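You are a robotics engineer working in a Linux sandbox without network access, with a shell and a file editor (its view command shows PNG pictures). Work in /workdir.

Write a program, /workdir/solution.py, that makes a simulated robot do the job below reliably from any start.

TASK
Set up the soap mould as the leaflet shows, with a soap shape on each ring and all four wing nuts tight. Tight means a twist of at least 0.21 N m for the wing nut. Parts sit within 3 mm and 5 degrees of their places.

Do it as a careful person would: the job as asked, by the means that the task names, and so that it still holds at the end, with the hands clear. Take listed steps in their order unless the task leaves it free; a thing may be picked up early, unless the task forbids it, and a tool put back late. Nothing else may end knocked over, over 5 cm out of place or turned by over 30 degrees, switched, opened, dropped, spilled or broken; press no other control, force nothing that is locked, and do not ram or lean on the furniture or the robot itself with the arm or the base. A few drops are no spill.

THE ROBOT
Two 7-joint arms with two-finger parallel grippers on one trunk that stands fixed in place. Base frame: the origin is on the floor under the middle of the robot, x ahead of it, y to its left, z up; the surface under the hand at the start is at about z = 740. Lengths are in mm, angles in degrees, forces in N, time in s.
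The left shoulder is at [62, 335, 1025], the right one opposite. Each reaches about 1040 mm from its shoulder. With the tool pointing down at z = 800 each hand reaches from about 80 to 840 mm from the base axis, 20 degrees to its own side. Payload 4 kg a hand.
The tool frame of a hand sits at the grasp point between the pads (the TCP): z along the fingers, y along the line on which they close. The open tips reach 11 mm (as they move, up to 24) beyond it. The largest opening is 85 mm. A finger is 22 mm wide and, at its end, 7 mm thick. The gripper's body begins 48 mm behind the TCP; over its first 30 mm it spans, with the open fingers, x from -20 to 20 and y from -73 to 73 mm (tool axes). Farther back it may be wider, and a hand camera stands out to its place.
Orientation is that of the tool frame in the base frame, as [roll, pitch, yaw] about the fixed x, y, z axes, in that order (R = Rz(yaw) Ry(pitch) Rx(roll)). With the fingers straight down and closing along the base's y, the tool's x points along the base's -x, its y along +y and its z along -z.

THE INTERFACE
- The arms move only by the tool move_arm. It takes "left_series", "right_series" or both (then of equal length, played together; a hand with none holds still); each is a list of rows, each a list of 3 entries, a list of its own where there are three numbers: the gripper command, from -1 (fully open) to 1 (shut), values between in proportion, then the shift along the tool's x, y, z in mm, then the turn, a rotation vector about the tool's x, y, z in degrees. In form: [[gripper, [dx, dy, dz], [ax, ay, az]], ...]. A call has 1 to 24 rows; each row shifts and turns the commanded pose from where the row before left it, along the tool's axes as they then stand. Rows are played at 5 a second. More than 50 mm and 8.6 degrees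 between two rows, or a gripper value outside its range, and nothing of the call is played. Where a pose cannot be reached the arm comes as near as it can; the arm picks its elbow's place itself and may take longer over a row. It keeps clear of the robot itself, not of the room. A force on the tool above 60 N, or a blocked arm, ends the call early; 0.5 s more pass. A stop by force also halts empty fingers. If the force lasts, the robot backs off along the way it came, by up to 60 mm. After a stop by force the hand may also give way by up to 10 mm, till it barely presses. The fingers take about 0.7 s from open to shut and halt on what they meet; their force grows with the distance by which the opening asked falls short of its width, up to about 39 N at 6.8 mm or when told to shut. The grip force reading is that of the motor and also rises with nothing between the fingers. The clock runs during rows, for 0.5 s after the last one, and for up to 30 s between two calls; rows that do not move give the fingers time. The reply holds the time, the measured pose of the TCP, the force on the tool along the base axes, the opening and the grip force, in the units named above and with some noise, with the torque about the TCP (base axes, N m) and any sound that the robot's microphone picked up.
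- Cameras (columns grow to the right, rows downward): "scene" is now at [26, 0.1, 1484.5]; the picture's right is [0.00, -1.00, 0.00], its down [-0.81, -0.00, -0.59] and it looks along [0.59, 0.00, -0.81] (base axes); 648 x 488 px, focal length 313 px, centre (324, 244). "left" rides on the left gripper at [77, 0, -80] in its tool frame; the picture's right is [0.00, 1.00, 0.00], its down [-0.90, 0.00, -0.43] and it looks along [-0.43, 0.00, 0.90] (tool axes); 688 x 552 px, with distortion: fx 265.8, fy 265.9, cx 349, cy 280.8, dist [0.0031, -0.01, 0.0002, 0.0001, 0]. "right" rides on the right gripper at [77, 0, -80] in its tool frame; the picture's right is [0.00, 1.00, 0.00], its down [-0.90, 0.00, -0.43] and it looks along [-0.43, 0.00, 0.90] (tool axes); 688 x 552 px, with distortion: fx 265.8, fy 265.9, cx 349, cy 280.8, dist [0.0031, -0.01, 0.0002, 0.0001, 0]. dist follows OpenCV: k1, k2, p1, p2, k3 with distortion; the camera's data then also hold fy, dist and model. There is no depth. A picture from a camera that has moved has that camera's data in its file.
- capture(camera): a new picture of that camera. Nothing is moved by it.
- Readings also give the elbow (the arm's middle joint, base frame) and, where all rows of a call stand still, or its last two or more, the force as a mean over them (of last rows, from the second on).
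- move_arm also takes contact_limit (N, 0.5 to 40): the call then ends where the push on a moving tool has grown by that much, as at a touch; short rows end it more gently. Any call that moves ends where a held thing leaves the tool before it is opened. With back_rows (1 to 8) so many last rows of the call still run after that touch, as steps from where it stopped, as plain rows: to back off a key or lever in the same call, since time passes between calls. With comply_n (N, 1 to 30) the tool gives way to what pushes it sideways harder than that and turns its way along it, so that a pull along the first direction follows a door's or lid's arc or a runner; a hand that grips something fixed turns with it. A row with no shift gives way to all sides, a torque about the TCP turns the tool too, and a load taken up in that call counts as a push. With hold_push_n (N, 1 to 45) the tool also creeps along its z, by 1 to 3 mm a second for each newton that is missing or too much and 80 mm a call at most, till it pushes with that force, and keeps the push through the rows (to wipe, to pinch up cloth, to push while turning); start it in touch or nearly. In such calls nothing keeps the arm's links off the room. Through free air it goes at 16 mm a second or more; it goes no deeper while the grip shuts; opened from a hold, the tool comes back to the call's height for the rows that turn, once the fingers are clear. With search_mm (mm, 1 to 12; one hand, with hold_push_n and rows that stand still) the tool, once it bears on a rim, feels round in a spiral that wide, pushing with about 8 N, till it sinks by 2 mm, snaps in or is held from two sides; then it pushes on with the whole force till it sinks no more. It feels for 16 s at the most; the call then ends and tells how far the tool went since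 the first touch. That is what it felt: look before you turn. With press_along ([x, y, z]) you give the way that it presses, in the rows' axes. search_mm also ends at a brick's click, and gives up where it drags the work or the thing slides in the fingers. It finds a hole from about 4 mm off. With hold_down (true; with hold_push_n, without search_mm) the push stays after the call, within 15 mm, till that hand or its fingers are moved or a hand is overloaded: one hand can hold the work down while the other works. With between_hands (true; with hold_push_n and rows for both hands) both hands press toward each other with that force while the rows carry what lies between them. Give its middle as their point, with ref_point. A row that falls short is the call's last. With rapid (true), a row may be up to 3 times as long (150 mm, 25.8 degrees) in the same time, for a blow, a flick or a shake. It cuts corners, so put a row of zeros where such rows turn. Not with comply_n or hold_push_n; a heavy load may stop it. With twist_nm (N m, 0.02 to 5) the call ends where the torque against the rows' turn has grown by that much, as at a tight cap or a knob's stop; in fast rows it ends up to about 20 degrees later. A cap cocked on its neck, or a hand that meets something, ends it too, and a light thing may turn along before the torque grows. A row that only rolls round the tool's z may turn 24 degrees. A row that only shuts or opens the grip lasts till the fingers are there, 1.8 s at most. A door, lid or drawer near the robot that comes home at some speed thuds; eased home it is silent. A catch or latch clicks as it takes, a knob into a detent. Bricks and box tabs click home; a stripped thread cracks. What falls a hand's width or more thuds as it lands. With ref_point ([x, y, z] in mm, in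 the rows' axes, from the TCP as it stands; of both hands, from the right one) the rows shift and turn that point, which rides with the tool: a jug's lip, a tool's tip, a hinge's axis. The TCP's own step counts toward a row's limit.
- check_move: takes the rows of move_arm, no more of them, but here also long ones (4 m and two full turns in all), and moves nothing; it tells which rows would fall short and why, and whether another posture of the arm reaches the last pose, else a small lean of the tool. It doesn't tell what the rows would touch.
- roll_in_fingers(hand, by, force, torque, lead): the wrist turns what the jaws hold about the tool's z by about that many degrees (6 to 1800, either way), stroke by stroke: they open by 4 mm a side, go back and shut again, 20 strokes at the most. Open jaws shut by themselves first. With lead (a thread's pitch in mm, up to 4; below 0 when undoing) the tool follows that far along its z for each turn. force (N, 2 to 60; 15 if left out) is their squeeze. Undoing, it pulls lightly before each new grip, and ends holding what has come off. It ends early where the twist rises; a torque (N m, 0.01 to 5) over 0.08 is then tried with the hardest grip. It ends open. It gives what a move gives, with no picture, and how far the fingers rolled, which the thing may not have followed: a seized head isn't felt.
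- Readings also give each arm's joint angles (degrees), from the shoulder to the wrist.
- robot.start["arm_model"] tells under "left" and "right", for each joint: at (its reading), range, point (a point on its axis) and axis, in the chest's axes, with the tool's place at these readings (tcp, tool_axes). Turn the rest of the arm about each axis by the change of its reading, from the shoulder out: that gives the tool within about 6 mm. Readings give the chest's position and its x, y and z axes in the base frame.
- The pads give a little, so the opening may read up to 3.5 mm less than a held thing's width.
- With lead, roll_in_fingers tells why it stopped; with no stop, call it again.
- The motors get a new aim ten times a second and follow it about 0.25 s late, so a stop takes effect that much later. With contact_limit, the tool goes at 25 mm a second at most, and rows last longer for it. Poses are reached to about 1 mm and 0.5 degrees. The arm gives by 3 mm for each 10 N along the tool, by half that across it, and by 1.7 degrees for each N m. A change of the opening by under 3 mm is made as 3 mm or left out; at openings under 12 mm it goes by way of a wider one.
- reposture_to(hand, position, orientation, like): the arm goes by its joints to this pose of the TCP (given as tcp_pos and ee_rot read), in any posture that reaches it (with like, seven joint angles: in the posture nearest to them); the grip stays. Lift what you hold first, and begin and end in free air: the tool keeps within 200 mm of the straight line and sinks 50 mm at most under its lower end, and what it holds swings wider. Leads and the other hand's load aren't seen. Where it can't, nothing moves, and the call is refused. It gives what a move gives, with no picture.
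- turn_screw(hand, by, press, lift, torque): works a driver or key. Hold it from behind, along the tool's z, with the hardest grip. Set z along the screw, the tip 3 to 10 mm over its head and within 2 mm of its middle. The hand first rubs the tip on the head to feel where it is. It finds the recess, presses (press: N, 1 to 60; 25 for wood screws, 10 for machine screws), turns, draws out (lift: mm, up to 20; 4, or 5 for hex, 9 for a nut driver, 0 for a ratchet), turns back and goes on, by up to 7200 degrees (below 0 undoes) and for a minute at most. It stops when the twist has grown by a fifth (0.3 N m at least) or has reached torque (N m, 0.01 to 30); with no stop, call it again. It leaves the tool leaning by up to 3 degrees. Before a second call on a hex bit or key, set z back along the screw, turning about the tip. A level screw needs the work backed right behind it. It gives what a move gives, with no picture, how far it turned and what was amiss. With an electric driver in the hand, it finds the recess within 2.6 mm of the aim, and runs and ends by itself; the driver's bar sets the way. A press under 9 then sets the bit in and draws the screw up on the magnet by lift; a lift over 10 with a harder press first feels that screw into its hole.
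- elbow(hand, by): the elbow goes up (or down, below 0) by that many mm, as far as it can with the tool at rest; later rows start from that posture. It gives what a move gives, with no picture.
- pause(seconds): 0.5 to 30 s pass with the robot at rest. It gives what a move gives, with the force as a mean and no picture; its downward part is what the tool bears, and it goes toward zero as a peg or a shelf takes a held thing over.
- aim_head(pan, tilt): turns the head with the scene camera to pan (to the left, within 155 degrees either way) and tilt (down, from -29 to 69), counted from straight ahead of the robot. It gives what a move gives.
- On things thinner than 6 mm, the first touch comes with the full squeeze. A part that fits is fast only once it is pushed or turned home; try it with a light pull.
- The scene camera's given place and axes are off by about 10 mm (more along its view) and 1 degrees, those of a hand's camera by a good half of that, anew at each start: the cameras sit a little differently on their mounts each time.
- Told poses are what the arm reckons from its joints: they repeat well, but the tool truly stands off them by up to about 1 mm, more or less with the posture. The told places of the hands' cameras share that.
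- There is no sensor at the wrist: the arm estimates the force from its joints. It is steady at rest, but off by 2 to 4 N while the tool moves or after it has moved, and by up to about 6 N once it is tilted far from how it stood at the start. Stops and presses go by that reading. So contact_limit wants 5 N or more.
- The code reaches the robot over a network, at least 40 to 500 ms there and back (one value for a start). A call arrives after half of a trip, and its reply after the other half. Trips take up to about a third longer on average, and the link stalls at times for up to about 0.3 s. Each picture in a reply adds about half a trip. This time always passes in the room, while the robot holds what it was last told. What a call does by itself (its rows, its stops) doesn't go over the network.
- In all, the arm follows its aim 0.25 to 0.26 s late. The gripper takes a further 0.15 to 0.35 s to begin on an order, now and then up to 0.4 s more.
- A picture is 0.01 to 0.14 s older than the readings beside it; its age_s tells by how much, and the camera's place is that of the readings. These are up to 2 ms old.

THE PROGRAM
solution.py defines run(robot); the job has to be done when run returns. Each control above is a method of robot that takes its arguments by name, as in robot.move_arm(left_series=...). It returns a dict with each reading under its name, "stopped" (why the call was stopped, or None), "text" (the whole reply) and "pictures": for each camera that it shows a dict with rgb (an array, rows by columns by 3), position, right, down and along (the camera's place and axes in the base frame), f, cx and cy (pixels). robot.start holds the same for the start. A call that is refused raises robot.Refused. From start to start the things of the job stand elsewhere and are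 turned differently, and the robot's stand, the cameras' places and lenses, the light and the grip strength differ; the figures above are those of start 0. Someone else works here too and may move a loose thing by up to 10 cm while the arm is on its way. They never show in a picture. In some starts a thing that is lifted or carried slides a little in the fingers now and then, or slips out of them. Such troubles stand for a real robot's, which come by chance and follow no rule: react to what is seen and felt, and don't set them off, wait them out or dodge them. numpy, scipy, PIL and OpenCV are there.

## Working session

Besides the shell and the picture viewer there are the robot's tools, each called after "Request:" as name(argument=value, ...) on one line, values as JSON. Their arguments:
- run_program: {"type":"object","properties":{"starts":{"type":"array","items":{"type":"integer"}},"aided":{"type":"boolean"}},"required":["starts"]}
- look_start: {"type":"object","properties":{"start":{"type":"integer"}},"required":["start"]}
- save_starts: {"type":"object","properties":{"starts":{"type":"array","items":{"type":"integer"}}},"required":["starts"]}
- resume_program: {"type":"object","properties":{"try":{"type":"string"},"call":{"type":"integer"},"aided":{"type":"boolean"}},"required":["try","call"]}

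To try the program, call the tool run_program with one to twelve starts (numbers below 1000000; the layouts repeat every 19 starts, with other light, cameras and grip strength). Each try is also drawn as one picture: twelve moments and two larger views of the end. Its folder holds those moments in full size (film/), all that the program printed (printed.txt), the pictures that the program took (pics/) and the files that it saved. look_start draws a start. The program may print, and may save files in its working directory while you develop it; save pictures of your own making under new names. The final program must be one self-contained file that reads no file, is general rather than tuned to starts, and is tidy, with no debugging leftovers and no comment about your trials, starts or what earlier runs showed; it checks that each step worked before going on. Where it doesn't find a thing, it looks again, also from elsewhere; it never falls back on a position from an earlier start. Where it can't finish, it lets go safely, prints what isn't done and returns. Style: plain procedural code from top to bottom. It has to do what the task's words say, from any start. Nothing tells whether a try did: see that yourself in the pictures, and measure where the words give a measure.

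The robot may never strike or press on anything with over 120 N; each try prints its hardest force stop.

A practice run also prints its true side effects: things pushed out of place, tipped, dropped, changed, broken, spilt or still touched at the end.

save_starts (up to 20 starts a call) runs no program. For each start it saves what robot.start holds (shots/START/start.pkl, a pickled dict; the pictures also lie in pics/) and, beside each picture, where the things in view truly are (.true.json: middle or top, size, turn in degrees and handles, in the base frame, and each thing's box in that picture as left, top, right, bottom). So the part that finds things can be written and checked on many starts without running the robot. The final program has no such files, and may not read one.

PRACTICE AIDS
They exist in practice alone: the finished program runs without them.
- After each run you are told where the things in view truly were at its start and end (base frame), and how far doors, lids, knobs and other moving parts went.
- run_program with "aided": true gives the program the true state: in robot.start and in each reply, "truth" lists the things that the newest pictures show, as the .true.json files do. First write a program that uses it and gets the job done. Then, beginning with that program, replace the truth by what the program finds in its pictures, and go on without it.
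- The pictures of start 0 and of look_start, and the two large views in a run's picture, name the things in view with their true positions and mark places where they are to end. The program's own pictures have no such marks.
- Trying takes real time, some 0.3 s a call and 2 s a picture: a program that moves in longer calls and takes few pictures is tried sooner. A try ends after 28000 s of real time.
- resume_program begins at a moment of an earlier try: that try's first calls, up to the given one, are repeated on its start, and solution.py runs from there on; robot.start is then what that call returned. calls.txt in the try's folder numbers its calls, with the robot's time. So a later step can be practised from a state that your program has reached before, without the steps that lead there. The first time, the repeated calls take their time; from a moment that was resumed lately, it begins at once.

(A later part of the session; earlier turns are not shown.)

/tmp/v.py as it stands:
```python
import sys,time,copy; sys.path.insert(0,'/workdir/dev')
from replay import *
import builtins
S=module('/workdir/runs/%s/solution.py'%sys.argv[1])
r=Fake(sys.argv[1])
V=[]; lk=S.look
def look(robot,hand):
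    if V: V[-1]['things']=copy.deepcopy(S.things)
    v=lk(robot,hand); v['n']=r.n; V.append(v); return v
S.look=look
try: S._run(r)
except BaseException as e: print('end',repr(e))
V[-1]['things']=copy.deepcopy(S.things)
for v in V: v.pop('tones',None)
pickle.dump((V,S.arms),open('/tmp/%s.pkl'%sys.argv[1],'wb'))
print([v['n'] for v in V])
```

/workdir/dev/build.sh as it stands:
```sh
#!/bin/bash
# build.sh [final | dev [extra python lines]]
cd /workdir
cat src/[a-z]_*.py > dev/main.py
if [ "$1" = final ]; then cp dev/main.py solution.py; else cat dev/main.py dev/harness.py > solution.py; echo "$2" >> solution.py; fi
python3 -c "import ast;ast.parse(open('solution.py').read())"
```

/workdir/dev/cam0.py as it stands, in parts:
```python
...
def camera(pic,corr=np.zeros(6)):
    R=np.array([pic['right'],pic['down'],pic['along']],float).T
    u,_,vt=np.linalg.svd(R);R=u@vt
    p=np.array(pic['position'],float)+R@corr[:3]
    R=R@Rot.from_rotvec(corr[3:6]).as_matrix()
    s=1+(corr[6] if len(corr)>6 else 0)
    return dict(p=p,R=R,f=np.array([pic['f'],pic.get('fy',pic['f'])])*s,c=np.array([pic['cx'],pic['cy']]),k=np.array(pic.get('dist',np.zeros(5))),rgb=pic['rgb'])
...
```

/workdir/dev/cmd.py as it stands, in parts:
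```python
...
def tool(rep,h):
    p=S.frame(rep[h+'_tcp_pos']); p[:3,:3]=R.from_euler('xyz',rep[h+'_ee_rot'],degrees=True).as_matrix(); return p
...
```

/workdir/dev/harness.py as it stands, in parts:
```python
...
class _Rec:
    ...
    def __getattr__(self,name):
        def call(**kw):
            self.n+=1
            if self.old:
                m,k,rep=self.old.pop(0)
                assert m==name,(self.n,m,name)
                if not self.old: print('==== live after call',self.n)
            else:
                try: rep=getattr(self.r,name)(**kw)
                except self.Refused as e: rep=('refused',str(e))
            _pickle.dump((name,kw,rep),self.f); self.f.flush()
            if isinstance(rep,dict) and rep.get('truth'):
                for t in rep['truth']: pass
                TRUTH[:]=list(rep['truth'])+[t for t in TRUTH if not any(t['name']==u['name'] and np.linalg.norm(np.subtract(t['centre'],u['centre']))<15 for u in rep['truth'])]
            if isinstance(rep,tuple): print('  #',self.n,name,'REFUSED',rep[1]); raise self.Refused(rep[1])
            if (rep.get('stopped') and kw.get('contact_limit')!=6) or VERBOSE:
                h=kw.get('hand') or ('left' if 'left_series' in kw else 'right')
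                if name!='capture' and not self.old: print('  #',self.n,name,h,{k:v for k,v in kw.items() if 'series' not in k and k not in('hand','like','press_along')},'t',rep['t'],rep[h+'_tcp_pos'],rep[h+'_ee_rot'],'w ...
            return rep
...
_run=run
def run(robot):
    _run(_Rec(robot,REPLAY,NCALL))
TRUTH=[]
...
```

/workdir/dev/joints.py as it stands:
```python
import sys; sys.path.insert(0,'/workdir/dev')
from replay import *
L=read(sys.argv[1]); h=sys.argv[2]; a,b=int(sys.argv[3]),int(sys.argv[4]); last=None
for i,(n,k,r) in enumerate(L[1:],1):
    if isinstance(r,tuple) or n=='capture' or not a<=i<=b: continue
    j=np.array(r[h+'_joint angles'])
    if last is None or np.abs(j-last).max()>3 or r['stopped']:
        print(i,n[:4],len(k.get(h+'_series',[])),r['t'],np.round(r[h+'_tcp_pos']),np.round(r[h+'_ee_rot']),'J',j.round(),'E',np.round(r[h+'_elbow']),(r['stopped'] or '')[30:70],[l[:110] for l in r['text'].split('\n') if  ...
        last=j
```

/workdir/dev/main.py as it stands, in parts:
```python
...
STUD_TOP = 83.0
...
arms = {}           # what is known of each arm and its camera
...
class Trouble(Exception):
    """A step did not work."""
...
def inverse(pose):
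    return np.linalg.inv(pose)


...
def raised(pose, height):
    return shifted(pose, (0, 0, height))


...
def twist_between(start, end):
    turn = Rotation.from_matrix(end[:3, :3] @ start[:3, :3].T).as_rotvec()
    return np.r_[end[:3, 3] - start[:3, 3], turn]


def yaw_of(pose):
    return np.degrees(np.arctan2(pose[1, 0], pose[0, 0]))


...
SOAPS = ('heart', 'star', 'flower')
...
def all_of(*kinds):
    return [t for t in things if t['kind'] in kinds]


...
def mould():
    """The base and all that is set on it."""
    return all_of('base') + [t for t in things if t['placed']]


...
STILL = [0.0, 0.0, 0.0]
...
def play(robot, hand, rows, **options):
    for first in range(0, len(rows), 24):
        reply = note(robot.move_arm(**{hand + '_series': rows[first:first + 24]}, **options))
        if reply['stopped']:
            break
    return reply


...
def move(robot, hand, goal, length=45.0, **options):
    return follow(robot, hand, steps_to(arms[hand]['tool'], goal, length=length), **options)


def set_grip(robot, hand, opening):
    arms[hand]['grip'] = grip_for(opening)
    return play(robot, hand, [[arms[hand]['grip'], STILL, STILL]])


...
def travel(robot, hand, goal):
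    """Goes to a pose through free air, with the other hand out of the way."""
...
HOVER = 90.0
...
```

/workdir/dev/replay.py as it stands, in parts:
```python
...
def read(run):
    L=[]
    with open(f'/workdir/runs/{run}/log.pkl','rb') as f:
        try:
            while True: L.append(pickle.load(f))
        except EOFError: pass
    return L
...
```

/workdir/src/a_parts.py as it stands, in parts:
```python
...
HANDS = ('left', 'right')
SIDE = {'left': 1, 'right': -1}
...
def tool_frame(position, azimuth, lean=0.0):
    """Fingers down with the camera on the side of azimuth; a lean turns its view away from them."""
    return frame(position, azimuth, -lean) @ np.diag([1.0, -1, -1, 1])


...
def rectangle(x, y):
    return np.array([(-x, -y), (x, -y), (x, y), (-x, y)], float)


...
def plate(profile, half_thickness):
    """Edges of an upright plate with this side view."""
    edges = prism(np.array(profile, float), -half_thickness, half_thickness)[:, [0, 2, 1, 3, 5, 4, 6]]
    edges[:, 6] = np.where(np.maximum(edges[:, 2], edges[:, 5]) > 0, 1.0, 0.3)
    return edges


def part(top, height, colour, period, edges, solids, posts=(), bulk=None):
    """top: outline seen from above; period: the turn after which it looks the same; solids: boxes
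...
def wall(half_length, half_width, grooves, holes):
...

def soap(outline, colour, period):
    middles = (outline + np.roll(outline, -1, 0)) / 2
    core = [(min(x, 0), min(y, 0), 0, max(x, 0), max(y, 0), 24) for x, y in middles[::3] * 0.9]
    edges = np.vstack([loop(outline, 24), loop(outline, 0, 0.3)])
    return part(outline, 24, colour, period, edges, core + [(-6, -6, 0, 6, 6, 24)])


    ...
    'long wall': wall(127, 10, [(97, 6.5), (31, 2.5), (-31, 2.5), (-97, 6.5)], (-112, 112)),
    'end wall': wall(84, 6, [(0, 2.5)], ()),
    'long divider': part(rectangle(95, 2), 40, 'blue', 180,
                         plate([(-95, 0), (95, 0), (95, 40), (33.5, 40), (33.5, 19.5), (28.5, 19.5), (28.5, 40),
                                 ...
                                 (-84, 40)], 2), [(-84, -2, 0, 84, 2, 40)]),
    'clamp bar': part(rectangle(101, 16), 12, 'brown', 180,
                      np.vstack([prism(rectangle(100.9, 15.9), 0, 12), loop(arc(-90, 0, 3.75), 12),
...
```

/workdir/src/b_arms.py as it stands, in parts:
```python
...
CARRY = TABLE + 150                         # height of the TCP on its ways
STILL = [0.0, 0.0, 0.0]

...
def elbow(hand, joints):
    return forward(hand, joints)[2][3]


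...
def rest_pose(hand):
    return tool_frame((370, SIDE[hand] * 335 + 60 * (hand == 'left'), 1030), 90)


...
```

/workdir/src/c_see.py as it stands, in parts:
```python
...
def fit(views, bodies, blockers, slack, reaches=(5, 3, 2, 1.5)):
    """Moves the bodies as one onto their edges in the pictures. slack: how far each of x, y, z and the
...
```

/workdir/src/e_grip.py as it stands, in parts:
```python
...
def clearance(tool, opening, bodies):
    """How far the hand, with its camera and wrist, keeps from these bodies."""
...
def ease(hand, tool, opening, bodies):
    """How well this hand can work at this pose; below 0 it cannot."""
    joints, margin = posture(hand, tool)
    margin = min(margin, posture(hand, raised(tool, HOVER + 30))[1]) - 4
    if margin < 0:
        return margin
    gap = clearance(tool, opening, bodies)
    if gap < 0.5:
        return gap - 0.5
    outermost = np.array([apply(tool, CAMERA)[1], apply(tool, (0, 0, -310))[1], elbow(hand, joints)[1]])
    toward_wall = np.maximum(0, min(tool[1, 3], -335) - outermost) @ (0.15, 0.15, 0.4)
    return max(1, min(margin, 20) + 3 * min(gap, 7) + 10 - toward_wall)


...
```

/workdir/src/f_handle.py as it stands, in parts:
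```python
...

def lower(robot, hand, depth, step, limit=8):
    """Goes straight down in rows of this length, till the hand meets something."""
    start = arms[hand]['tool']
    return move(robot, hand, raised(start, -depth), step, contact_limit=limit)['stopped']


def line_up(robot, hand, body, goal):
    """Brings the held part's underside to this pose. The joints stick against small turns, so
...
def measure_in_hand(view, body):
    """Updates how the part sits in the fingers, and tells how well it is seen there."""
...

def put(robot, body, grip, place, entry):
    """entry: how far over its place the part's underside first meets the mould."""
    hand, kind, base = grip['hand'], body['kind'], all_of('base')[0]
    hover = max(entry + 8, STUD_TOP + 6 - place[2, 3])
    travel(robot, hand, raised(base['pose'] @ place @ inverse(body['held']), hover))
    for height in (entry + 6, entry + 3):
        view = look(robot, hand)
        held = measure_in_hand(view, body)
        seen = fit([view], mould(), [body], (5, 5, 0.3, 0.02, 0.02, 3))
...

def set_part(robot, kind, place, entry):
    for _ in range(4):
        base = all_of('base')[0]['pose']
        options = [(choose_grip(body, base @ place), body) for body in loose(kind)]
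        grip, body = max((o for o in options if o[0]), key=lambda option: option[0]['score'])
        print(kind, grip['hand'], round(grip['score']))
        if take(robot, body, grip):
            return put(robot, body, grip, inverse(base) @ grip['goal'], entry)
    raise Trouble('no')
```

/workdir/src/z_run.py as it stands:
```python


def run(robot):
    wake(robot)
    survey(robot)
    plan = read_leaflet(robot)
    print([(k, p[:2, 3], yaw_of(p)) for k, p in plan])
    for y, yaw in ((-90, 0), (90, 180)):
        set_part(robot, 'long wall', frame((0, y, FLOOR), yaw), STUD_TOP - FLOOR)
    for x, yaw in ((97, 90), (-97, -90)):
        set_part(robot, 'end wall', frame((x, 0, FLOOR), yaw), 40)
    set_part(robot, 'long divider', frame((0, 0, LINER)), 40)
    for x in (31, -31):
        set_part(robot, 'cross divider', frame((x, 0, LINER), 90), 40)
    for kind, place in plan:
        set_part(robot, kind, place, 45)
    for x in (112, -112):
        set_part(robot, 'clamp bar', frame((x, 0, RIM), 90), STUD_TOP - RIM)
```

```bash
cd /workdir && python3 - <<'E'
p='src/a_parts.py'; s=open(p).read()
s=s.replace("wall(84, 6, [(0, 2.5)], ())","wall(84, 5.7, [(0, 2.5)], ())")
a=s.index("    'long divider': part("); b=s.index("    'clamp bar': part(")
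s=s[:a]+'''    'long divider': divider('blue', [(-95, -33.5, 0, 39.7), (-33.5, -28.5, 0, 19.5), (-28.5, 28.5, 0, 39.7),
                                     (28.5, 33.5, 0, 19.5), (33.5, 95, 0, 39.7)]),
    'cross divider': divider('white', [(-84, -2.5, 0, 39.7), (-2.5, 2.5, 20.5, 39.7), (2.5, 84, 0, 39.7)]),
'''+s[b:]
s=s.replace('''def soap(outline''','''def divider(colour, stretches):
    """stretches: from where to where the plate has which lower and upper edge."""
    profile = [(x, low) for *ends, low, _ in stretches for x in ends]
    profile += [(x, high) for *ends, _, high in stretches for x in ends][::-1]
    profile = [point for point, before in zip(profile, [None] + profile) if point != before]
    solids = [(start, -1.8, low, end, 1.8, high) for start, end, low, high in stretches]
    return part(rectangle(stretches[-1][1], 2), 40, colour, 180, plate(profile, 1.8), solids)


def soap(outline''')
open(p,'w').write(s)

p='src/b_arms.py'; s=open(p).read()
s=s.replace("tool_frame((370, SIDE[hand] * 335 + 60 * (hand == 'left'), 1030), 90)","tool_frame(REST[hand], 90)")
s=s.replace("STILL = [","REST = {'left': (330, 480, 1030), 'right': (330, -335, 1030)}\nSTILL = [")
open(p,'w').write(s)

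p='src/e_grip.py'; s=open(p).read()
s=s.replace('''    gap = clearance(tool, opening, bodies)
    if gap < 0.5:''','''    resting = np.array(REST[HANDS[hand == 'left']])
    arm = np.linspace(elbow(hand, joints), tool[:3, 3], 8)
    gap = min(clearance(tool, opening, bodies), np.linalg.norm((arm - resting)[:, :2], axis=1).min() - 230)
    if gap < 0.5:''')
s=s.replace('''    return max(1, min(margin, 20) + 3 * min(gap, 7) + 10 - toward_wall)''','''    across = 0.06 * max(0, -SIDE[hand] * tool[1, 3] - 60)
    return max(1, min(margin, 20) + 3 * min(gap, 7) + 10 - toward_wall - across)''')
open(p,'w').write(s)
E
dev/build.sh dev; (python3 dev/t13.py 0 1 2 3 4 5 6 7 8 9 > /tmp/a.txt & python3 dev/t13.py 10 11 12 13 14 15 16 17 18 > /tmp/b.txt; wait; cat /tmp/a.txt /tmp/b.txt)
```

```text
0 loL153/0 loL128/-12 enR151/0 enR149/0 loR153/0 crR147/0 crR135/0 flR147/0 flR112/12 stR142/0 stR125/12 heR150/0 heart:NONE clL106/12 clL131/0 [[47, 59], [47, 30], [47, 38], [-63, 53]] 7
1 loL145/0 loL153/0 enR150/0 enR140/0 loR153/0 crR153/0 crR145/0 flR140/0 flR111/0 stR142/0 stR142/0 heR150/0 heR143/0 clL130/0 clL131/0 [[37, 49], [54, -59], [58, 47], [32, 48]] 4
2 loR133/0 loL122/0 enR153/0 enR147/0 loR129/0 crR120/0 crR103/-12 flR147/0 flR147/0 stR142/0 stR142/0 heL149/0 heL120/12 clL131/0 clL126/0 [[55, 11], [24, 36], [47, 45], [55, 58]] 6
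3 loR144/0 loL125/0 enR150/0 enR142/0 loR134/0 crR126/0 crR116/0 flR143/0 flR147/0 stL139/0 stR142/0 heR146/0 heR129/0 clL131/0 clL129/0 [[47, 35], [23, 59], [46, 53], [60, 27]] 5
4 loL153/0 loL146/0 enR153/0 enR118/-12 loR145/0 crR149/0 crR138/0 flL147/0 flR94/-19 stR132/0 stR134/0 heR150/0 heL106/-20 clL131/0 clL131/0 [[34, 34], [55, -483], [54, 57], [42, 41]] 6
5 loL108/-12 loL76/34 enR146/0 enR138/0 loR131/0 crR128/0 crR125/-12 flR142/0 flR147/0 stR137/0 stR142/0 heR145/0 heL86/-20 clL131/0 clL119/0 [[36, 27], [12, 59], [56, 59], [49, 44]] 6
6 loL133/0 loL103/-12 enR148/0 enR105/-20 loR131/0 crR125/0 crR115/0 flR146/0 flR137/0 stR141/0 stR132/0 heL149/0 heR140/0 clL129/0 clL129/0 [[53, 18], [54, 53], [14, 55], [36, 37]] 5
7 loL122/0 loL92/34 enR151/0 enR137/0 loR139/0 crR142/0 crR138/0 flL147/0 flR140/0 stR142/0 stR127/0 heR149/0 heR141/0 clL131/0 clL124/0 [[48, 33], [55, 55], [14, 60], [39, 33]] 4
8 loL108/0 loL98/-12 enR153/0 enR151/0 loR126/0 crR118/0 crR104/-12 flR147/0 flR147/0 stR142/0 stR142/0 heR150/0 heL150/0 clL131/0 clL129/0 [[52, 49], [50, 58], [19, 47], [48, 21]] 6
9 loR137/0 loL151/0 enR147/0 enR153/0 loR153/0 crR153/0 crR153/0 flR147/0 flR147/0 stR142/0 stR142/0 heR149/0 heR149/0 clL131/0 clL127/0 [[52, 22], [39, 38], [16, 58], [54, 50]] 3
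10 loL141/0 loL120/0 enR145/0 enR152/0 loR142/0 crR132/0 crR120/0 flR147/0 flR147/0 stR142/0 stR131/0 heR149/0 heR149/0 clL120/0 clL131/0 [[43, 59], [51, 33], [51, 36], [-20, 55]] 6
11 loR153/0 loR135/0 enR153/0 enR138/0 loR130/0 crR125/0 crR114/0 flR147/0 flR147/0 stR142/0 stR142/0 heR150/0 heR150/0 clR122/0 clL131/0 [[43, 52], [52, 47], [48, 27], [-13, 61]] 5
12 loL143/0 loL123/0 enR153/0 enR150/0 loR153/0 crR146/0 crR135/0 flR147/0 flR147/0 stR142/0 stR127/0 heR149/0 heL150/0 clL122/0 clL131/0 [[40, 56], [51, 32], [56, 34], [20, 58]] 5
13 loL153/0 loL123/0 enR153/0 enR148/0 loR152/0 crR146/0 crR134/0 flR147/0 flR147/0 stR142/0 stR142/0 heR149/0 heR149/0 clL126/0 clL131/0 [[51, 46], [-36, 54], [43, 41], [49, 27]] 4
14 loL149/0 loL92/34 enR140/0 enR121/0 loR118/0 crR114/0 crR102/-12 flL147/0 flR147/0 stL139/0 stR136/0 heR149/0 heL143/0 clL131/0 clL118/0 [[11, 53], [41, 25], [39, 36], [58, 59]] 6
15 loL130/0 loL98/-12 enR153/0 enR134/0 loR135/0 crR131/0 crR118/-12 flL147/0 flR147/0 stR139/0 stR139/0 heR150/0 heL136/0 clL131/0 clL130/0 [[19, 53], [51, 24], [46, 36], [52, 58]] 5
16 loL153/0 loL144/0 enR149/0 enR142/0 loR148/0 crR151/0 crR143/0 flR135/0 flR147/0 stR132/0 stR127/12 heL145/0 heR147/0 clL131/0 clL131/0 [[37, 50], [29, 42], [47, 50], [52, -80]] 5
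17 loL139/0 loR133/0 enR150/0 enL149/0 loR147/0 crR130/0 crR119/0 flR147/0 flR147/0 stR142/0 stR142/0 heR150/0 heR133/0 clR122/0 clL131/0 [[37, 56], [54, 46], [54, 25], [21, 58]] 4
18 loL153/0 loL131/12 enR148/0 enR106/34 loR151/0 crR146/0 crR144/0 flR147/0 flR92/-12 stR142/0 stR142/0 heR150/0 heart:NONE clL108/12 clL118/12 [[54, 52], [39, -38], [44, 49], [-373, 44]] 7
```

```bash
cd /workdir && python3 - <<'E'
p='src/f_handle.py'; s=open(p).read()
a=s.index("def put(robot"); b=s.index("def set_part(")
s=s[:a]+'''def find_mould(view, held):
    support = fit([view], mould(), held, (5, 5, 0.3, 0.02, 0.02, 3))
    if support < 0.5:
        raise Trouble('the mould is not where it was')
    return support


def aim(robot, hand, body, place, height):
    """Brings the held part level and this high over its place, as seen by the camera."""
    base = all_of('base')[0]
    for _ in range(6):
        view = look(robot, hand)
        before = body['held']
        held = measure_in_hand(view, body)
        if held < 0.4:
            raise Trouble('the %s is not to be seen in the fingers' % body['kind'])
        seen = find_mould(view, [body])
        goal = raised(base['pose'] @ place, height)
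        error = twist_between(body['pose'], goal)
        slid = twist_between(inverse(before), inverse(body['held']))
        print('      held %.2f mould %.2f slid' % (held, seen), slid[:3].round(1), np.degrees(slid[3:]).round(1), 'off', error[:3].round(1), np.degrees(error[3:]).round(1))
        if np.linalg.norm(error[:3]) < 4 and np.degrees(np.linalg.norm(error[3:5])) < 1.3:
            return line_up(robot, hand, body, goal)
        check(move(robot, hand, goal @ inverse(body['held']), 10))
    raise Trouble('the %s cannot be held still over its place' % body['kind'])


def feel_home(robot, hand, body, place):
    """Lowers the held part to its place, feeling round wherever it catches."""
    arm = arms[hand]
    home = (all_of('base')[0]['pose'] @ place @ inverse(body['held']))[2, 3]
    for _ in range(3):
        lower(robot, hand, arm['tool'][2, 3] - home + 2.5, 2.5)
        caught = arm['tool'][2, 3] - home
        print('      lowered to %.1f' % caught, arm['force'])
        if caught < 3 or body['kind'] in SOAPS:
            return caught < 3
        down = (-arm['tool'][2, :3]).tolist()
        reply = check(play(robot, hand, [[arm['grip'], STILL, STILL]] * 3, hold_push_n=8, search_mm=2.5, press_along=down))
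        print('      searched to %.1f' % (arm['tool'][2, 3] - home), [l for l in reply['text'].split('\\n') if 'first touch' in l])
        if arm['tool'][2, 3] - home < 3:
            return True
        if arm['tool'][2, 3] - home > caught - 4:
            break
    return False


def put(robot, body, grip, place, entry):
    """entry: how far over its place the part's underside first meets the mould."""
    hand, kind, base = grip['hand'], body['kind'], all_of('base')[0]
    goal = base['pose'] @ place @ inverse(body['held'])
    travel(robot, hand, raised(goal, max(entry + 25, STUD_TOP + 25 - place[2, 3])))
    for _ in range(3):
        aim(robot, hand, body, place, entry + 5)
        if feel_home(robot, hand, body, place):
            break
        look(robot, hand)
        check(move(robot, hand, raised(arms[hand]['tool'], goal[2, 3] + entry + 12 - arms[hand]['tool'][2, 3]), 6))
    else:
        raise Trouble('the %s does not go home' % kind)
    set_grip(robot, hand, grip['width'] + 7)
    move(robot, hand, raised(arms[hand]['tool'], HOVER), 15)
    set_grip(robot, hand, 85)
    view = look(robot, hand)
    body['pose'] = base['pose'] @ place
    seen = find_mould(view, [body])
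    body['pose'] = base['pose'] @ place
    support = fit([view], [body], mould(), (2, 2, 1, 1, 1, 2))
    miss = twist_between(place, inverse(base['pose']) @ body['pose'])
    print('   placed %.2f mould %.2f' % (support, seen), kind, miss[:3].round(2), np.degrees(miss[3:]).round(2))
    body['placed'] = True


'''+s[b:]
s=s.replace('''def lower(robot, hand, depth, step, limit=8):''','''def check(reply):
    if reply['stopped']:
        raise Trouble('the hand was ' + reply['stopped'])
    return reply


def lower(robot, hand, depth, step, limit=8):''')
open(p,'w').write(s)
p='src/z_run.py'; s=open(p).read()
s=s.replace("    print([(k, p[:2, 3], yaw_of(p)) for k, p in plan])\n","")
open(p,'w').write(s)
p='dev/harness.py'; s=open(p).read()
s=s.replace("kw.get('contact_limit')!=6)","'as much as was asked' not in rep['stopped'])")
s=s.replace("""    _run(_Rec(robot,REPLAY,NCALL))""","""    np.set_printoptions(suppress=True,linewidth=200)
    _run(_Rec(robot,REPLAY,NCALL))""")
open(p,'w').write(s)
E
dev/build.sh dev
```

```text
(no output)
```

Request:
run_program(starts=[10,13,5], aided=true)

```text
start 10: the program crashed; ended at 450 s after 219 calls; force stops 0; side effects: sm cross1 is still touched; picture: runs/012_start10/film.png
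truly, at the start (base frame, mm): mould base middle [525.0, -34.0, 781.0], turned -91.0 degrees; long divider middle [397.0, -286.0, 768.0], turned -86.0 degrees; long wall middle [334.0, 303.0, 760.0], turned -91.0 degrees; end wall middle [431.0, -283.0, 768.0], turned -86.0 degrees; cross divider middle [333.0, -291.0, 768.0], turned -86.0 degrees; clamp bar middle [455.0, 294.0, 746.0], turned 97.0 degrees; long wall middle [390.0, 276.0, 760.0], turned 88.0 degrees; end wall middle [468.0, -280.0, 768.0], turned -86.0 degrees; cross divider middle [365.0, -288.0, 768.0], turned -86.0 degrees; clamp bar middle [524.0, 254.0, 746.0], turned -86.0 degrees; soap heart middle [613.0, -424.0, 752.0], turned 121.0 degrees; soap star middle [357.0, -462.0, 752.0], turned 162.0 degrees; soap flower middle [739.0, -410.0, 752.0], turned 97.0 degrees; soap flower middle [531.0, -261.0, 752.0], turned -154.0 degrees; soap star middle [461.0, -419.0, 752.0], turned 50.0 degrees; soap heart middle [543.0, -366.0, 752.0], turned -87.0 degrees
truly, at the end (base frame, mm): mould base middle [524.0, -34.0, 781.0], turned -91.0 degrees; long divider middle [526.0, -33.0, 778.0], turned -91.0 degrees; long wall middle [434.0, -31.0, 778.0], turned -91.0 degrees; end wall middle [524.0, -130.0, 779.0], turned -1.0 degrees; cross divider middle [333.0, -291.0, 768.0], turned -86.0 degrees; clamp bar middle [455.0, 294.0, 746.0], turned 97.0 degrees; long wall middle [615.0, -35.0, 778.0], turned 89.0 degrees; end wall middle [528.0, 64.0, 779.0], turned 179.0 degrees; cross divider middle [524.0, 0.0, 803.0], turned 0.0 degrees; clamp bar middle [524.0, 254.0, 746.0], turned -86.0 degrees; soap heart middle [613.0, -424.0, 752.0], turned 121.0 degrees; soap star middle [357.0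, -462.0, 752.0], turned 162.0 degrees; soap flower middle [739.0, -410.0, 752.0], turned 97.0 degrees; soap flower middle [531.0, -261.0, 752.0], turned -154.0 degrees; soap star middle [461.0, -419.0, 752.0], turned 50.0 degrees; soap heart middle [543.0, -366.0, 752.0], turned -87.0 degrees
6
      hover cross divider 0.98 [ 364.82 -288.49  768.  ] 94.36 err [-0.2 -0.5 -0. ] 0.4
      near cross divider 0.96 [ 364.82 -289.01  768.  ] 94.38 err [-0.2 -1.  -0. ] 0.4
      width 4.0 4.0
      held 0.81 mould 0.77 slid [-0.9  0.  -4.9] [-0.4 -0.2 -0.2] off [  0.    0.2 -49.7] [0.5 0.3 0.2]
      held 0.85 mould 0.64 slid [-0.8  0.  -2.3] [-0.1  1.6 -0. ] off [ 1.1  0.3 -1.6] [ 0.2 -1.4  0.2]
      held 0.89 mould 0.62 slid [ 0.  -0.  -0.5] [ 0.1 -0.4  0. ] off [ 0.5 -0.  -0.3] [-0.4  0.  -0.2]
      line up 2 [-0.05  0.06  0.1 ] -0.05
      lowered to 21.7 [-0.2  0.7  2. ]
      searched to 20.6 ['the right tool went since the first touch: [-0.6, -0.8, -0.8]']
      held 0.87 mould 0.71 slid [-2.5 -0.2  9. ] [ 0.3 -6.2  0.4] off [ 2.2 -1.1 -1.1] [-0.3  6.5  0.9]
      held 0.81 mould 0.64 slid [-0.3  0.2  1.6] [-1.1 -0.4  0.1] off [-0.9 -1.3  1. ] [0.7 0.4 0.3]
      line up 2 [-0.05  0.04  0.11] -0.01
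      lowered to 19.4 [-2.3 -0.2 -0.3]
  # 219 move_arm right {'hold_push_n': 8, 'search_mm': 2.5} t 449.4 [504.8, -0.2, 815.6] [179.9, -3.8, 179.9] w 4.0 F [-1.5, -1.2, 0.4] M [-0.09, -0.17, -0.05] stopped in row 3 (right hand): it sank and bears again, or is held from two sides; the commanded pose is now t ['the right tool went since the first touch: [-1.4, 1.3, -4.1]']
Traceback (most recent call last):
  File "solution.py", line 1199, in run
    _run(_Rec(robot,REPLAY,NCALL))
    ~~~~^^^^^^^^^^^^^^^^^^^^^^^^^^
  File "solution.py", line 1154, in run
    set_part(robot, 'cross divider', frame((x, 0, LINER), 90), 40)
    ~~~~~~~~^^^^^^^^^^^^^^^^^^^^^^^^^^^^^^^^^^^^^^^^^^^^^^^^^^^^^^
  File "solution.py", line 1140, in set_part
    return put(robot, body, grip, inverse(base) @ grip['goal'], entry)
  File "solution.py", line 1114, in put
    if feel_home(robot, hand, body, place):
       ~~~~~~~~~^^^^^^^^^^^^^^^^^^^^^^^^^^
  File "solution.py", line 1098, in feel_home
    reply = check(play(robot, hand, [[arm['grip'], STILL, STILL]] * 3, hold_push_n=8, search_mm=2.5, press_along=down))
  File "solution.py", line 985, in check
    raise Trouble('the hand was ' + reply['stopped'])
<run_path>.Trouble: the hand was stopped in row 3 (right hand): it sank and bears again, or is held from two sides; the commanded pose is now the measured one

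start 13: the program crashed; ended at 315 s after 205 calls; force stops 0; side effects: sm cross1 is still touched; picture: runs/012_start13/film.png
truly, at the start (base frame, mm): mould base middle [494.0, -76.0, 781.0], turned -170.0 degrees; long divider middle [438.0, -351.0, 768.0], turned -95.0 degrees; long wall middle [362.0, 365.0, 760.0], turned 85.0 degrees; end wall middle [472.0, -353.0, 768.0], turned -95.0 degrees; cross divider middle [375.0, -345.0, 768.0], turned -95.0 degrees; clamp bar middle [512.0, 259.0, 746.0], turned -84.0 degrees; long wall middle [452.0, 289.0, 760.0], turned 89.0 degrees; end wall middle [651.0, -322.0, 760.0], turned 89.0 degrees; cross divider middle [406.0, -348.0, 768.0], turned -95.0 degrees; clamp bar middle [575.0, 219.0, 746.0], turned -93.0 degrees; soap heart middle [745.0, -350.0, 752.0], turned -171.0 degrees; soap star middle [608.0, -476.0, 752.0], turned 101.0 degrees; soap flower middle [607.0, -268.0, 752.0], turned 30.0 degrees; soap flower middle [581.0, -368.0, 752.0], turned -19.0 degrees; soap star middle [733.0, -408.0, 752.0], turned 39.0 degrees; soap heart middle [717.0, -254.0, 752.0], turned -89.0 degrees
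truly, at the end (base frame, mm): mould base middle [494.0, -76.0, 781.0], turned -170.0 degrees; long divider middle [494.0, -76.0, 778.0], turned -170.0 degrees; long wall middle [479.0, 13.0, 778.0], turned -170.0 degrees; end wall middle [399.0, -93.0, 778.0], turned -80.0 degrees; cross divider middle [375.0, -345.0, 768.0], turned -95.0 degrees; clamp bar middle [512.0, 259.0, 746.0], turned -84.0 degrees; long wall middle [511.0, -165.0, 778.0], turned 10.0 degrees; end wall middle [590.0, -59.0, 778.0], turned 100.0 degrees; cross divider middle [525.0, -73.0, 799.0], turned -80.0 degrees; clamp bar middle [575.0, 219.0, 746.0], turned -93.0 degrees; soap heart middle [745.0, -350.0, 752.0], turned -171.0 degrees; soap star middle [608.0, -476.0, 752.0], turned 101.0 degrees; soap flower middle [607.0, -268.0, 752.0], turned 30.0 degrees; soap flower middle [581.0, -368.0, 752.0], turned -19.0 degrees; soap star middle [733.0, -408.0, 752.0], turned 39.0 degrees; soap heart middle [717.0, -254.0, 752.0], turned -89.0 degrees
 near long divider 0.75 [ 439.3  -350.32  768.  ] 85.04 err [ 1.3  0.7 -0. ] 0.0
      width 4.0 4.0
      held 0.90 mould 0.67 slid [-1.2 -0.4  1.1] [-0.2 -2.6  0.2] off [  0.8  -0.8 -43.1] [ 0.1 -2.4 -0.4]
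      held 0.91 mould 0.67 slid [ 0.1  0.2 -1.2] [-0.  -0.6 -0.1] off [ 0.9  0.5 -1.2] [ 0.2 -0.7  0.1]
      line up 2 [-0.23 -0.18  0.03] 0.08
      lowered to 0.7 [0.3 0.8 4. ]
   placed 0.91 mould 0.68 long divider [ 0.65 -1.25  0.45] [-0.48  0.47  0.3 ]
cross divider right 150
      hover cross divider 0.97 [ 407.49 -347.69  768.  ] 85.26 err [0.5 0.3 0. ] 0.3
      near cross divider 0.97 [ 407.53 -347.64  768.  ] 85.22 err [0.5 0.4 0. ] 0.2
      width 4.0 4.0
      held 0.79 mould 0.76 slid [-0.1  0.4 -1.8] [0.4 4.8 0.1] off [ -0.   -3.3 -43.8] [-4.6 -0.2  0.4]
      held 0.74 mould 0.64 slid [-1.7 -0.1 -1.3] [0.1 0.2 0.2] off [ 0.3 -1.4 -1.7] [-0.  -0.1  0. ]
      line up 5 [-0.53 -0.49 -0.15] -0.06
      lowered to 40.2 [ 0.2  0.6 -0.8]
  # 205 move_arm right {'hold_push_n': 8, 'search_mm': 2.5} t 314.6 [521.3, -48.1, 811.6] [-179.3, 12.0, 100.0] w 4.0 F [0.5, 0.6, 0.2] M [-0.15, 0.23, -0.03] stopped in row 3 (right hand): it sank and bears again, or is held from two sides; the commanded pose is now t ['the right tool went since the first touch: [0.3, 0.7, -13.6]']
Traceback (most recent call last):
  File "solution.py", line 1199, in run
    _run(_Rec(robot,REPLAY,NCALL))
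    ~~~~^^^^^^^^^^^^^^^^^^^^^^^^^^
  File "solution.py", line 1154, in run
    set_part(robot, 'cross divider', frame((x, 0, LINER), 90), 40)
    ~~~~~~~~^^^^^^^^^^^^^^^^^^^^^^^^^^^^^^^^^^^^^^^^^^^^^^^^^^^^^^
  File "solution.py", line 1140, in set_part
    return put(robot, body, grip, inverse(base) @ grip['goal'], entry)
  File "solution.py", line 1114, in put
    if feel_home(robot, hand, body, place):
       ~~~~~~~~~^^^^^^^^^^^^^^^^^^^^^^^^^^
  File "solution.py", line 1098, in feel_home
    reply = check(play(robot, hand, [[arm['grip'], STILL, STILL]] * 3, hold_push_n=8, search_mm=2.5, press_along=down))
  File "solution.py", line 985, in check
    raise Trouble('the hand was ' + reply['stopped'])
<run_path>.Trouble: the hand was stopped in row 3 (right hand): it sank and bears again, or is held from two sides; the commanded pose is now the measured one

start 5: the program crashed; ended at 214 s after 94 calls; force stops 0; side effects: sm side0 is still touched; picture: runs/012_start5/film.png
truly, at the start (base frame, mm): mould base middle [390.0, 58.0, 781.0], turned -2.0 degrees; long divider middle [321.0, -162.0, 768.0], turned -98.0 degrees; long wall middle [230.0, 379.0, 760.0], turned -88.0 degrees; end wall middle [355.0, -166.0, 768.0], turned -98.0 degrees; cross divider middle [257.0, -153.0, 768.0], turned -98.0 degrees; clamp bar middle [370.0, 435.0, 746.0], turned -89.0 degrees; long wall middle [292.0, 418.0, 760.0], turned 84.0 degrees; end wall middle [392.0, -171.0, 768.0], turned -98.0 degrees; cross divider middle [289.0, -157.0, 768.0], turned -98.0 degrees; clamp bar middle [477.0, 318.0, 746.0], turned -120.0 degrees; soap heart middle [646.0, -192.0, 752.0], turned 24.0 degrees; soap star middle [433.0, -339.0, 752.0], turned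 108.0 degrees; soap flower middle [506.0, -110.0, 752.0], turned -150.0 degrees; soap flower middle [553.0, -321.0, 752.0], turned -148.0 degrees; soap star middle [475.0, -252.0, 752.0], turned -158.0 degrees; soap heart middle [212.0, -14.0, 752.0], turned 66.0 degrees
truly, at the end (base frame, mm): mould base middle [390.0, 58.0, 781.0], turned -2.0 degrees; long divider middle [321.0, -162.0, 768.0], turned -98.0 degrees; long wall middle [260.0, 303.0, 873.0], turned -72.0 degrees; end wall middle [355.0, -166.0, 768.0], turned -98.0 degrees; cross divider middle [257.0, -153.0, 768.0], turned -98.0 degrees; clamp bar middle [370.0, 435.0, 746.0], turned -89.0 degrees; long wall middle [393.0, 148.0, 778.0], turned 178.0 degrees; end wall middle [392.0, -171.0, 768.0], turned -98.0 degrees; cross divider middle [289.0, -157.0, 768.0], turned -98.0 degrees; clamp bar middle [477.0, 318.0, 746.0], turned -120.0 degrees; soap heart middle [646.0, -192.0, 752.0], turned 24.0 degrees; soap star middle [433.0, -339.0, 752.0], turned 108.0 degrees; soap flower middle [506.0, -110.0, 752.0], turned -150.0 degrees; soap flower middle [553.0, -321.0, 752.0], turned -148.0 degrees; soap star middle [475.0, -252.0, 752.0], turned -158.0 degrees; soap heart middle [212.0, -14.0, 752.0], turned 66.0 degrees
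  found 0.68 heart 0.93 [ 645.88 -191.41  752.  ] 23.79 err [-0.1  0.6 -0. ] -0.2
      found 0.77 flower 0.81 [ 505.53 -109.76  752.  ] 29.85 err [-0.5  0.2 -0. ] -0.2
      found 0.74 flower 0.89 [ 552.81 -320.57  752.  ] 32.21 err [-0.2  0.4 -0. ] 0.2
      found 0.85 star 0.88 [ 474.07 -250.31  752.  ] 58.19 err [-0.9  1.7 -0. ] 0.2
      found 0.80 star 0.92 [ 433.49 -338.04  752.  ] 36.79 err [ 0.5  1.  -0. ] 0.8
      found 0.78 wing nut 0.62 [583.83 599.54 749.  ] 144.5 
      found 0.78 wing nut 0.59 [649.73 423.04 749.  ] -4.36 
      found 0.76 wing nut 0.67 [609.59 381.19 749.  ] 126.66 
      found 0.76 wing nut 0.63 [512.98 479.58 749.  ] 114.35 
long wall left 104
      hover long wall 0.98 [292.33 418.23 760.  ] 84.08 err [ 0.3  0.2 -0. ] 0.1
      near long wall 0.97 [292.52 418.34 760.  ] 84.16 err [ 0.5  0.3 -0. ] 0.2
      width 19.9 20.0
      held 0.97 mould 0.98 slid [ 0.5  0.3 -0.4] [-0.2  0.2  0.2] off [  0.   -0.5 -19.7] [-0.1 -0.4  0.1]
      held 0.96 mould 0.97 slid [-0. -0.  0.] [-0. -0.  0.] off [-0.1  0.4  0.1] [0.3 0.  0.1]
      line up 5 [-0.2   0.44  0.17] 0.09
      lowered to 0.5 [-3.1  2.1 -1. ]
   placed 0.96 mould 0.89 long wall [-0.55  0.02  0.08] [ 0.32 -0.11 -0.04]
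long wall left 80
      hover long wall 0.98 [230.02 378.8  760.  ] -87.81 err [ 0.  -0.2 -0. ] 0.2
      near long wall 0.96 [229.87 378.97 760.  ] -87.73 err [-0.1 -0.  -0. ] 0.3
      width 19.9 20.0
Traceback (most recent call last):
  File "solution.py", line 1199, in run
    _run(_Rec(robot,REPLAY,NCALL))
    ~~~~^^^^^^^^^^^^^^^^^^^^^^^^^^
  File "solution.py", line 1149, in run
    set_part(robot, 'long wall', frame((0, y, FLOOR), yaw), STUD_TOP - FLOOR)
    ~~~~~~~~^^^^^^^^^^^^^^^^^^^^^^^^^^^^^^^^^^^^^^^^^^^^^^^^^^^^^^^^^^^^^^^^^
  File "solution.py", line 1140, in set_part
    return put(robot, body, grip, inverse(base) @ grip['goal'], entry)
  File "solution.py", line 1111, in put
    travel(robot, hand, raised(goal, max(entry + 25, STUD_TOP + 25 - place[2, 3])))
    ~~~~~~^^^^^^^^^^^^^^^^^^^^^^^^^^^^^^^^^^^^^^^^^^^^^^^^^^^^^^^^^^^^^^^^^^^^^^^^^
  File "solution.py", line 395, in travel
    raise Trouble('the %s hand cannot get to %s' % (hand, goal[:3, 3].round()))
<run_path>.Trouble: the left hand cannot get to [390. -32. 886.]
```

```bash
cd /workdir && grep -v -e found -e hover -e near -e width runs/012_start10/printed.txt | head -45; echo; grep -v -e found -e hover -e near -e width runs/012_start13/printed.txt | head -30; python3 dev/joints.py 012_start5 left 78 99
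```

```text
left camera calibrated to 0.14 mm
right camera calibrated to 0.15 mm
long wall left 141
      held 0.94 mould 0.98 slid [ 0.1 -0.1 -0.4] [-0.2  0.4 -0. ] off [ -1.8   0.4 -18.3] [-0.4 -0.3 -0.1]
      held 0.94 mould 0.97 slid [-0. -0. -0.] [0. 0. 0.] off [ 0.6 -0.8 -0.4] [-0.4 -0.3 -0.1]
      line up 5 [ 0.2   0.04 -0.08] -0.08
      lowered to 0.4 [-1.2 -0.3  3.5]
   placed 0.96 mould 0.96 long wall [-0.23 -0.35 -0.3 ] [-0.11  0.05  0.04]
long wall left 124
      held 0.98 mould 0.92 slid [-0.5  0.2 -0.3] [ 0.1 -0.1  0. ] off [ -0.8   0.3 -19.4] [ 0.1 -0.1 -0.3]
      held 0.98 mould 0.92 slid [-0. -0.  0.] [-0.  0.  0.] off [0.4 0.2 0.2] [ 0.1 -0.   0.2]
      line up 1 [ 0.04 -0.14 -0.01] -0.03
      lowered to -0.0 [-0.4 -0.2  2.6]
   placed 0.90 mould 0.92 long wall [-0.58 -0.13 -0.17] [-0.14  0.17  0.02]
end wall right 151
      held 0.86 mould 0.88 slid [0.5 0.4 0.7] [-0.4  1.   0.1] off [ -1.1  -0.  -45.3] [ 0.3 -1.   0.4]
      held 0.85 mould 0.82 slid [ 0.1 -0.4 -0.2] [ 0.3  0.4 -0.4] off [0.3 0.2 0.4] [-0.4 -0.5 -0.6]
      line up 5 [-0.47  0.08 -0.31] -0.07
      lowered to 0.1 [-1.9  0.3  4.6]
   placed 0.92 mould 0.88 end wall [-0.17  0.76 -1.17] [ 1.6   0.13 -0.1 ]
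end wall right 152
      held 0.82 mould 0.75 slid [0.2 0.3 1.4] [-0.3 -0.   0.1] off [  0.9   0.7 -43.5] [-0.1  0.2  0.4]
      held 0.84 mould 0.68 slid [ 0.1 -0.3  0. ] [ 0.2  0.1 -0.4] off [ 0.5  0.1 -0.3] [ 0.1 -0.1 -0.5]
      line up 4 [0.17 0.33 0.28] 0.04
      lowered to -1.0 [-1.   2.1  2.9]
   placed 0.94 mould 0.74 end wall [-0.25 -0.28 -1.74] [-0.44 -0.11 -0.26]
long divider right 147
      held 0.95 mould 0.81 slid [ 1.9 -0.  -2.1] [-0.4  5.1 -0. ] off [ -0.   -1.5 -46.3] [-5.1 -0.3 -0.2]
      held 0.95 mould 0.74 slid [ 0.2 -0.  -0.8] [ 0.  -0.3 -0. ] off [ 0.3  0.4 -0.8] [ 0.2 -0.   0.2]
      line up 1 [-0.12  0.29 -0.41] 0.12
      lowered to 2.5 [-2.2 -0.1  1.3]
   placed 0.80 mould 0.73 long divider [ 0.19 -1.07 -0.02] [-0.06  0.52  0.08]
cross divider right 136
      held 0.81 mould 0.77 slid [-0.9  0.  -4.9] [-0.4 -0.2 -0.2] off [  0.    0.2 -49.7] [0.5 0.3 0.2]
      held 0.85 mould 0.64 slid [-0.8  0.  -2.3] [-0.1  1.6 -0. ] off [ 1.1  0.3 -1.6] [ 0.2 -1.4  0.2]
      held 0.89 mould 0.62 slid [ 0.  -0.  -0.5] [ 0.1 -0.4  0. ] off [ 0.5 -0.  -0.3] [-0.4  0.  -0.2]
      line up 2 [-0.05  0.06  0.1 ] -0.05
      lowered to 21.7 [-0.2  0.7  2. ]
      searched to 20.6 ['the right tool went since the first touch: [-0.6, -0.8, -0.8]']
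      held 0.87 mould 0.71 slid [-2.5 -0.2  9. ] [ 0.3 -6.2  0.4] off [ 2.2 -1.1 -1.1] [-0.3  6.5  0.9]
      held 0.81 mould 0.64 slid [-0.3  0.2  1.6] [-1.1 -0.4  0.1] off [-0.9 -1.3  1. ] [0.7 0.4 0.3]
      line up 2 [-0.05  0.04  0.11] -0.01
      lowered to 19.4 [-2.3 -0.2 -0.3]
  # 219 move_arm right {'hold_push_n': 8, 'search_mm': 2.5} t 449.4 [504.8, -0.2, 815.6] [179.9, -3.8, 179.9] w 4.0 F [-1.5, -1.2, 0.4] M [-0.09, -0.17, -0.05] stopped in row 3 (right hand): it sank and bears again, or is held from two sides; the commanded pose is now t ['the right tool went since the first touch: [-1.4, 1.3, -4.1]']
Traceback (most recent call last):

left camera calibrated to 0.20 mm
right camera calibrated to 0.23 mm
long wall left 141
      held 0.95 mould 0.93 slid [-0.5  0.   0.1] [-0.1 -0.1  0.2] off [ -2.3  -0.9 -20.4] [-0.1  0.1 -0.3]
      held 0.95 mould 0.93 slid [ 0. -0.  0.] [-0.  0.  0.] off [0.1 0.4 0.1] [-0.1  0.1  0.2]
      line up 2 [ 0.17 -0.33  0.55] -0.01
      lowered to 0.4 [0.9 0.8 3.2]
   placed 0.85 mould 0.93 long wall [ 0.43 -0.79  0.65] [ 0.11 -0.01  0.01]
long wall left 134
      held 0.94 mould 0.79 slid [-0.2 -0.1  0.4] [-0.3 -0.3 -0.1] off [ -1.6  -0.1 -18.5] [ 0.3  0.2 -0.3]
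      held 0.83 mould 0.73 slid [-0.1  0.   0. ] [-0.2 -0.1  0. ] off [-0.1  0.7 -0.2] [0.4 0.3 0.1]
      line up 4 [-0.08 -0.37  0.39] 0.09
      lowered to 0.8 [-0.2 -0.5  5.2]
   placed 0.96 mould 0.78 long wall [-0.36 -0.41  0.34] [-0.05  0.01 -0.27]
end wall right 153
      held 0.86 mould 0.78 slid [-0.2  0.   5.1] [0.3 1.5 0.2] off [  0.7   0.  -39.3] [-1.4  0.3  0.3]
      held 0.88 mould 0.78 slid [ 0.1 -0.   1.5] [ 0.1  0.8 -0. ] off [ 0.2 -0.8  1.3] [-1.   0.  -0.1]
      line up 2 [ 0.28  0.05 -0.72] -0.07
      lowered to 0.9 [-0.7 -2.6  6. ]
   placed 0.90 mould 0.76 end wall [0.27 0.15 0.2 ] [1.02 0.01 0.26]
end wall right 154
      held 0.76 mould 0.69 slid [0.1 0.1 0.7] [-0.1 -0.2 -0.2] off [  1.6  -0.3 -43.6] [-0.5  0.3 -0.2]
      held 0.71 mould 0.68 slid [ 0.3  0.1 -0.2] [-0.3  1.   0.2] off [0.3 0.6 0.1] [1.1 0.5 0.1]
      line up 5 [ 0.36  0.05 -0.13] 0.06
      lowered to -0.9 [-0.4 -0.1  2.3]
   placed 0.92 mould 0.65 end wall [ 0.73  0.64 -0.32] [ 0.79  0.35 -0.1 ]
long divider right 156
      held 0.90 mould 0.67 slid [-1.2 -0.4  1.1] [-0.2 -2.6  0.2] off [  0.8  -0.8 -43.1] [ 0.1 -2.4 -0.4]
      held 0.91 mould 0.67 slid [ 0.1  0.2 -1.2] [-0.  -0.6 -0.1] off [ 0.9  0.5 -1.2] [ 0.2 -0.7  0.1]
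      line up 2 [-0.23 -0.18  0.03] 0.08
78 move 1 183.1 [380. 148. 796.] [-180.   12.  178.] J [-13.  70. -86. 129.  88.  79.  65.] E [ 440.  428. 1177.]  []
79 move 6 185.4 [380. 148. 886.] [-180.   12.  178.] J [-17.  60. -98. 124.  73.  83.  74.] E [ 402.  448. 1239.]  []
83 move 22 195.5 [229. 375. 869.] [180. -34. -88.] J [ -99.   85. -108.  135.   47.   77.   51.] E [ -18.  741. 1070.]  []
86 move 4 200.2 [230. 375. 820.] [-180.  -34.  -88.] J [ -99.   90. -101.  138.   56.   75.   51.] E [ -20.  743. 1031.]  []
90 move 9 206.3 [230. 376. 778.] [180. -34. -88.] J [-99.  96. -94. 138.  64.  75.  52.] E [-20. 742. 990.]  []
92 move 3 209.5 [230. 376. 798.] [180. -34. -88.] J [-99.  93. -97. 138.  60.  75.  52.] E [ -19.  743. 1011.]  []
93 move 17 212.1 [260. 302. 890.] [180. -34. -72.] J [ -94.   68. -107.  145.   49.   50.   26.] E [  21.  716. 1188.]  ['left hand out of reach, approached as far as the arm can: row 7 (row 7: joint 4 at its end (1 is at the should']
94 move 11 214.1 [262. 300. 891.] [180. -34. -72.] J [ -97.   59. -100.  145.   42.   41.   38.] E [   4.  685. 1245.]  ['left hand out of reach, approached as far as the arm can: row 1 (row 1: joint 4 at its end (1 is at the should']
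```

```bash
cd /workdir && python3 /tmp/v.py 012_start10 | tail -1; python3 /tmp/v.py 012_start13 | tail -1
```

```text
[7, 10, 13, 16, 19, 22, 25, 30, 33, 36, 39, 42, 45, 48, 51, 56, 59, 66, 69, 81, 84, 87, 94, 97, 105, 110, 113, 120, 123, 135, 138, 141, 148, 151, 161, 164, 167, 174, 177, 184, 187, 190, 197, 200, 203, 209, 212, 215]
[7, 10, 13, 16, 19, 22, 25, 30, 33, 36, 39, 42, 45, 48, 51, 55, 58, 65, 68, 77, 80, 83, 90, 93, 104, 108, 111, 118, 121, 129, 132, 135, 142, 145, 157, 160, 163, 170, 173, 181, 184, 187, 194, 197]
```

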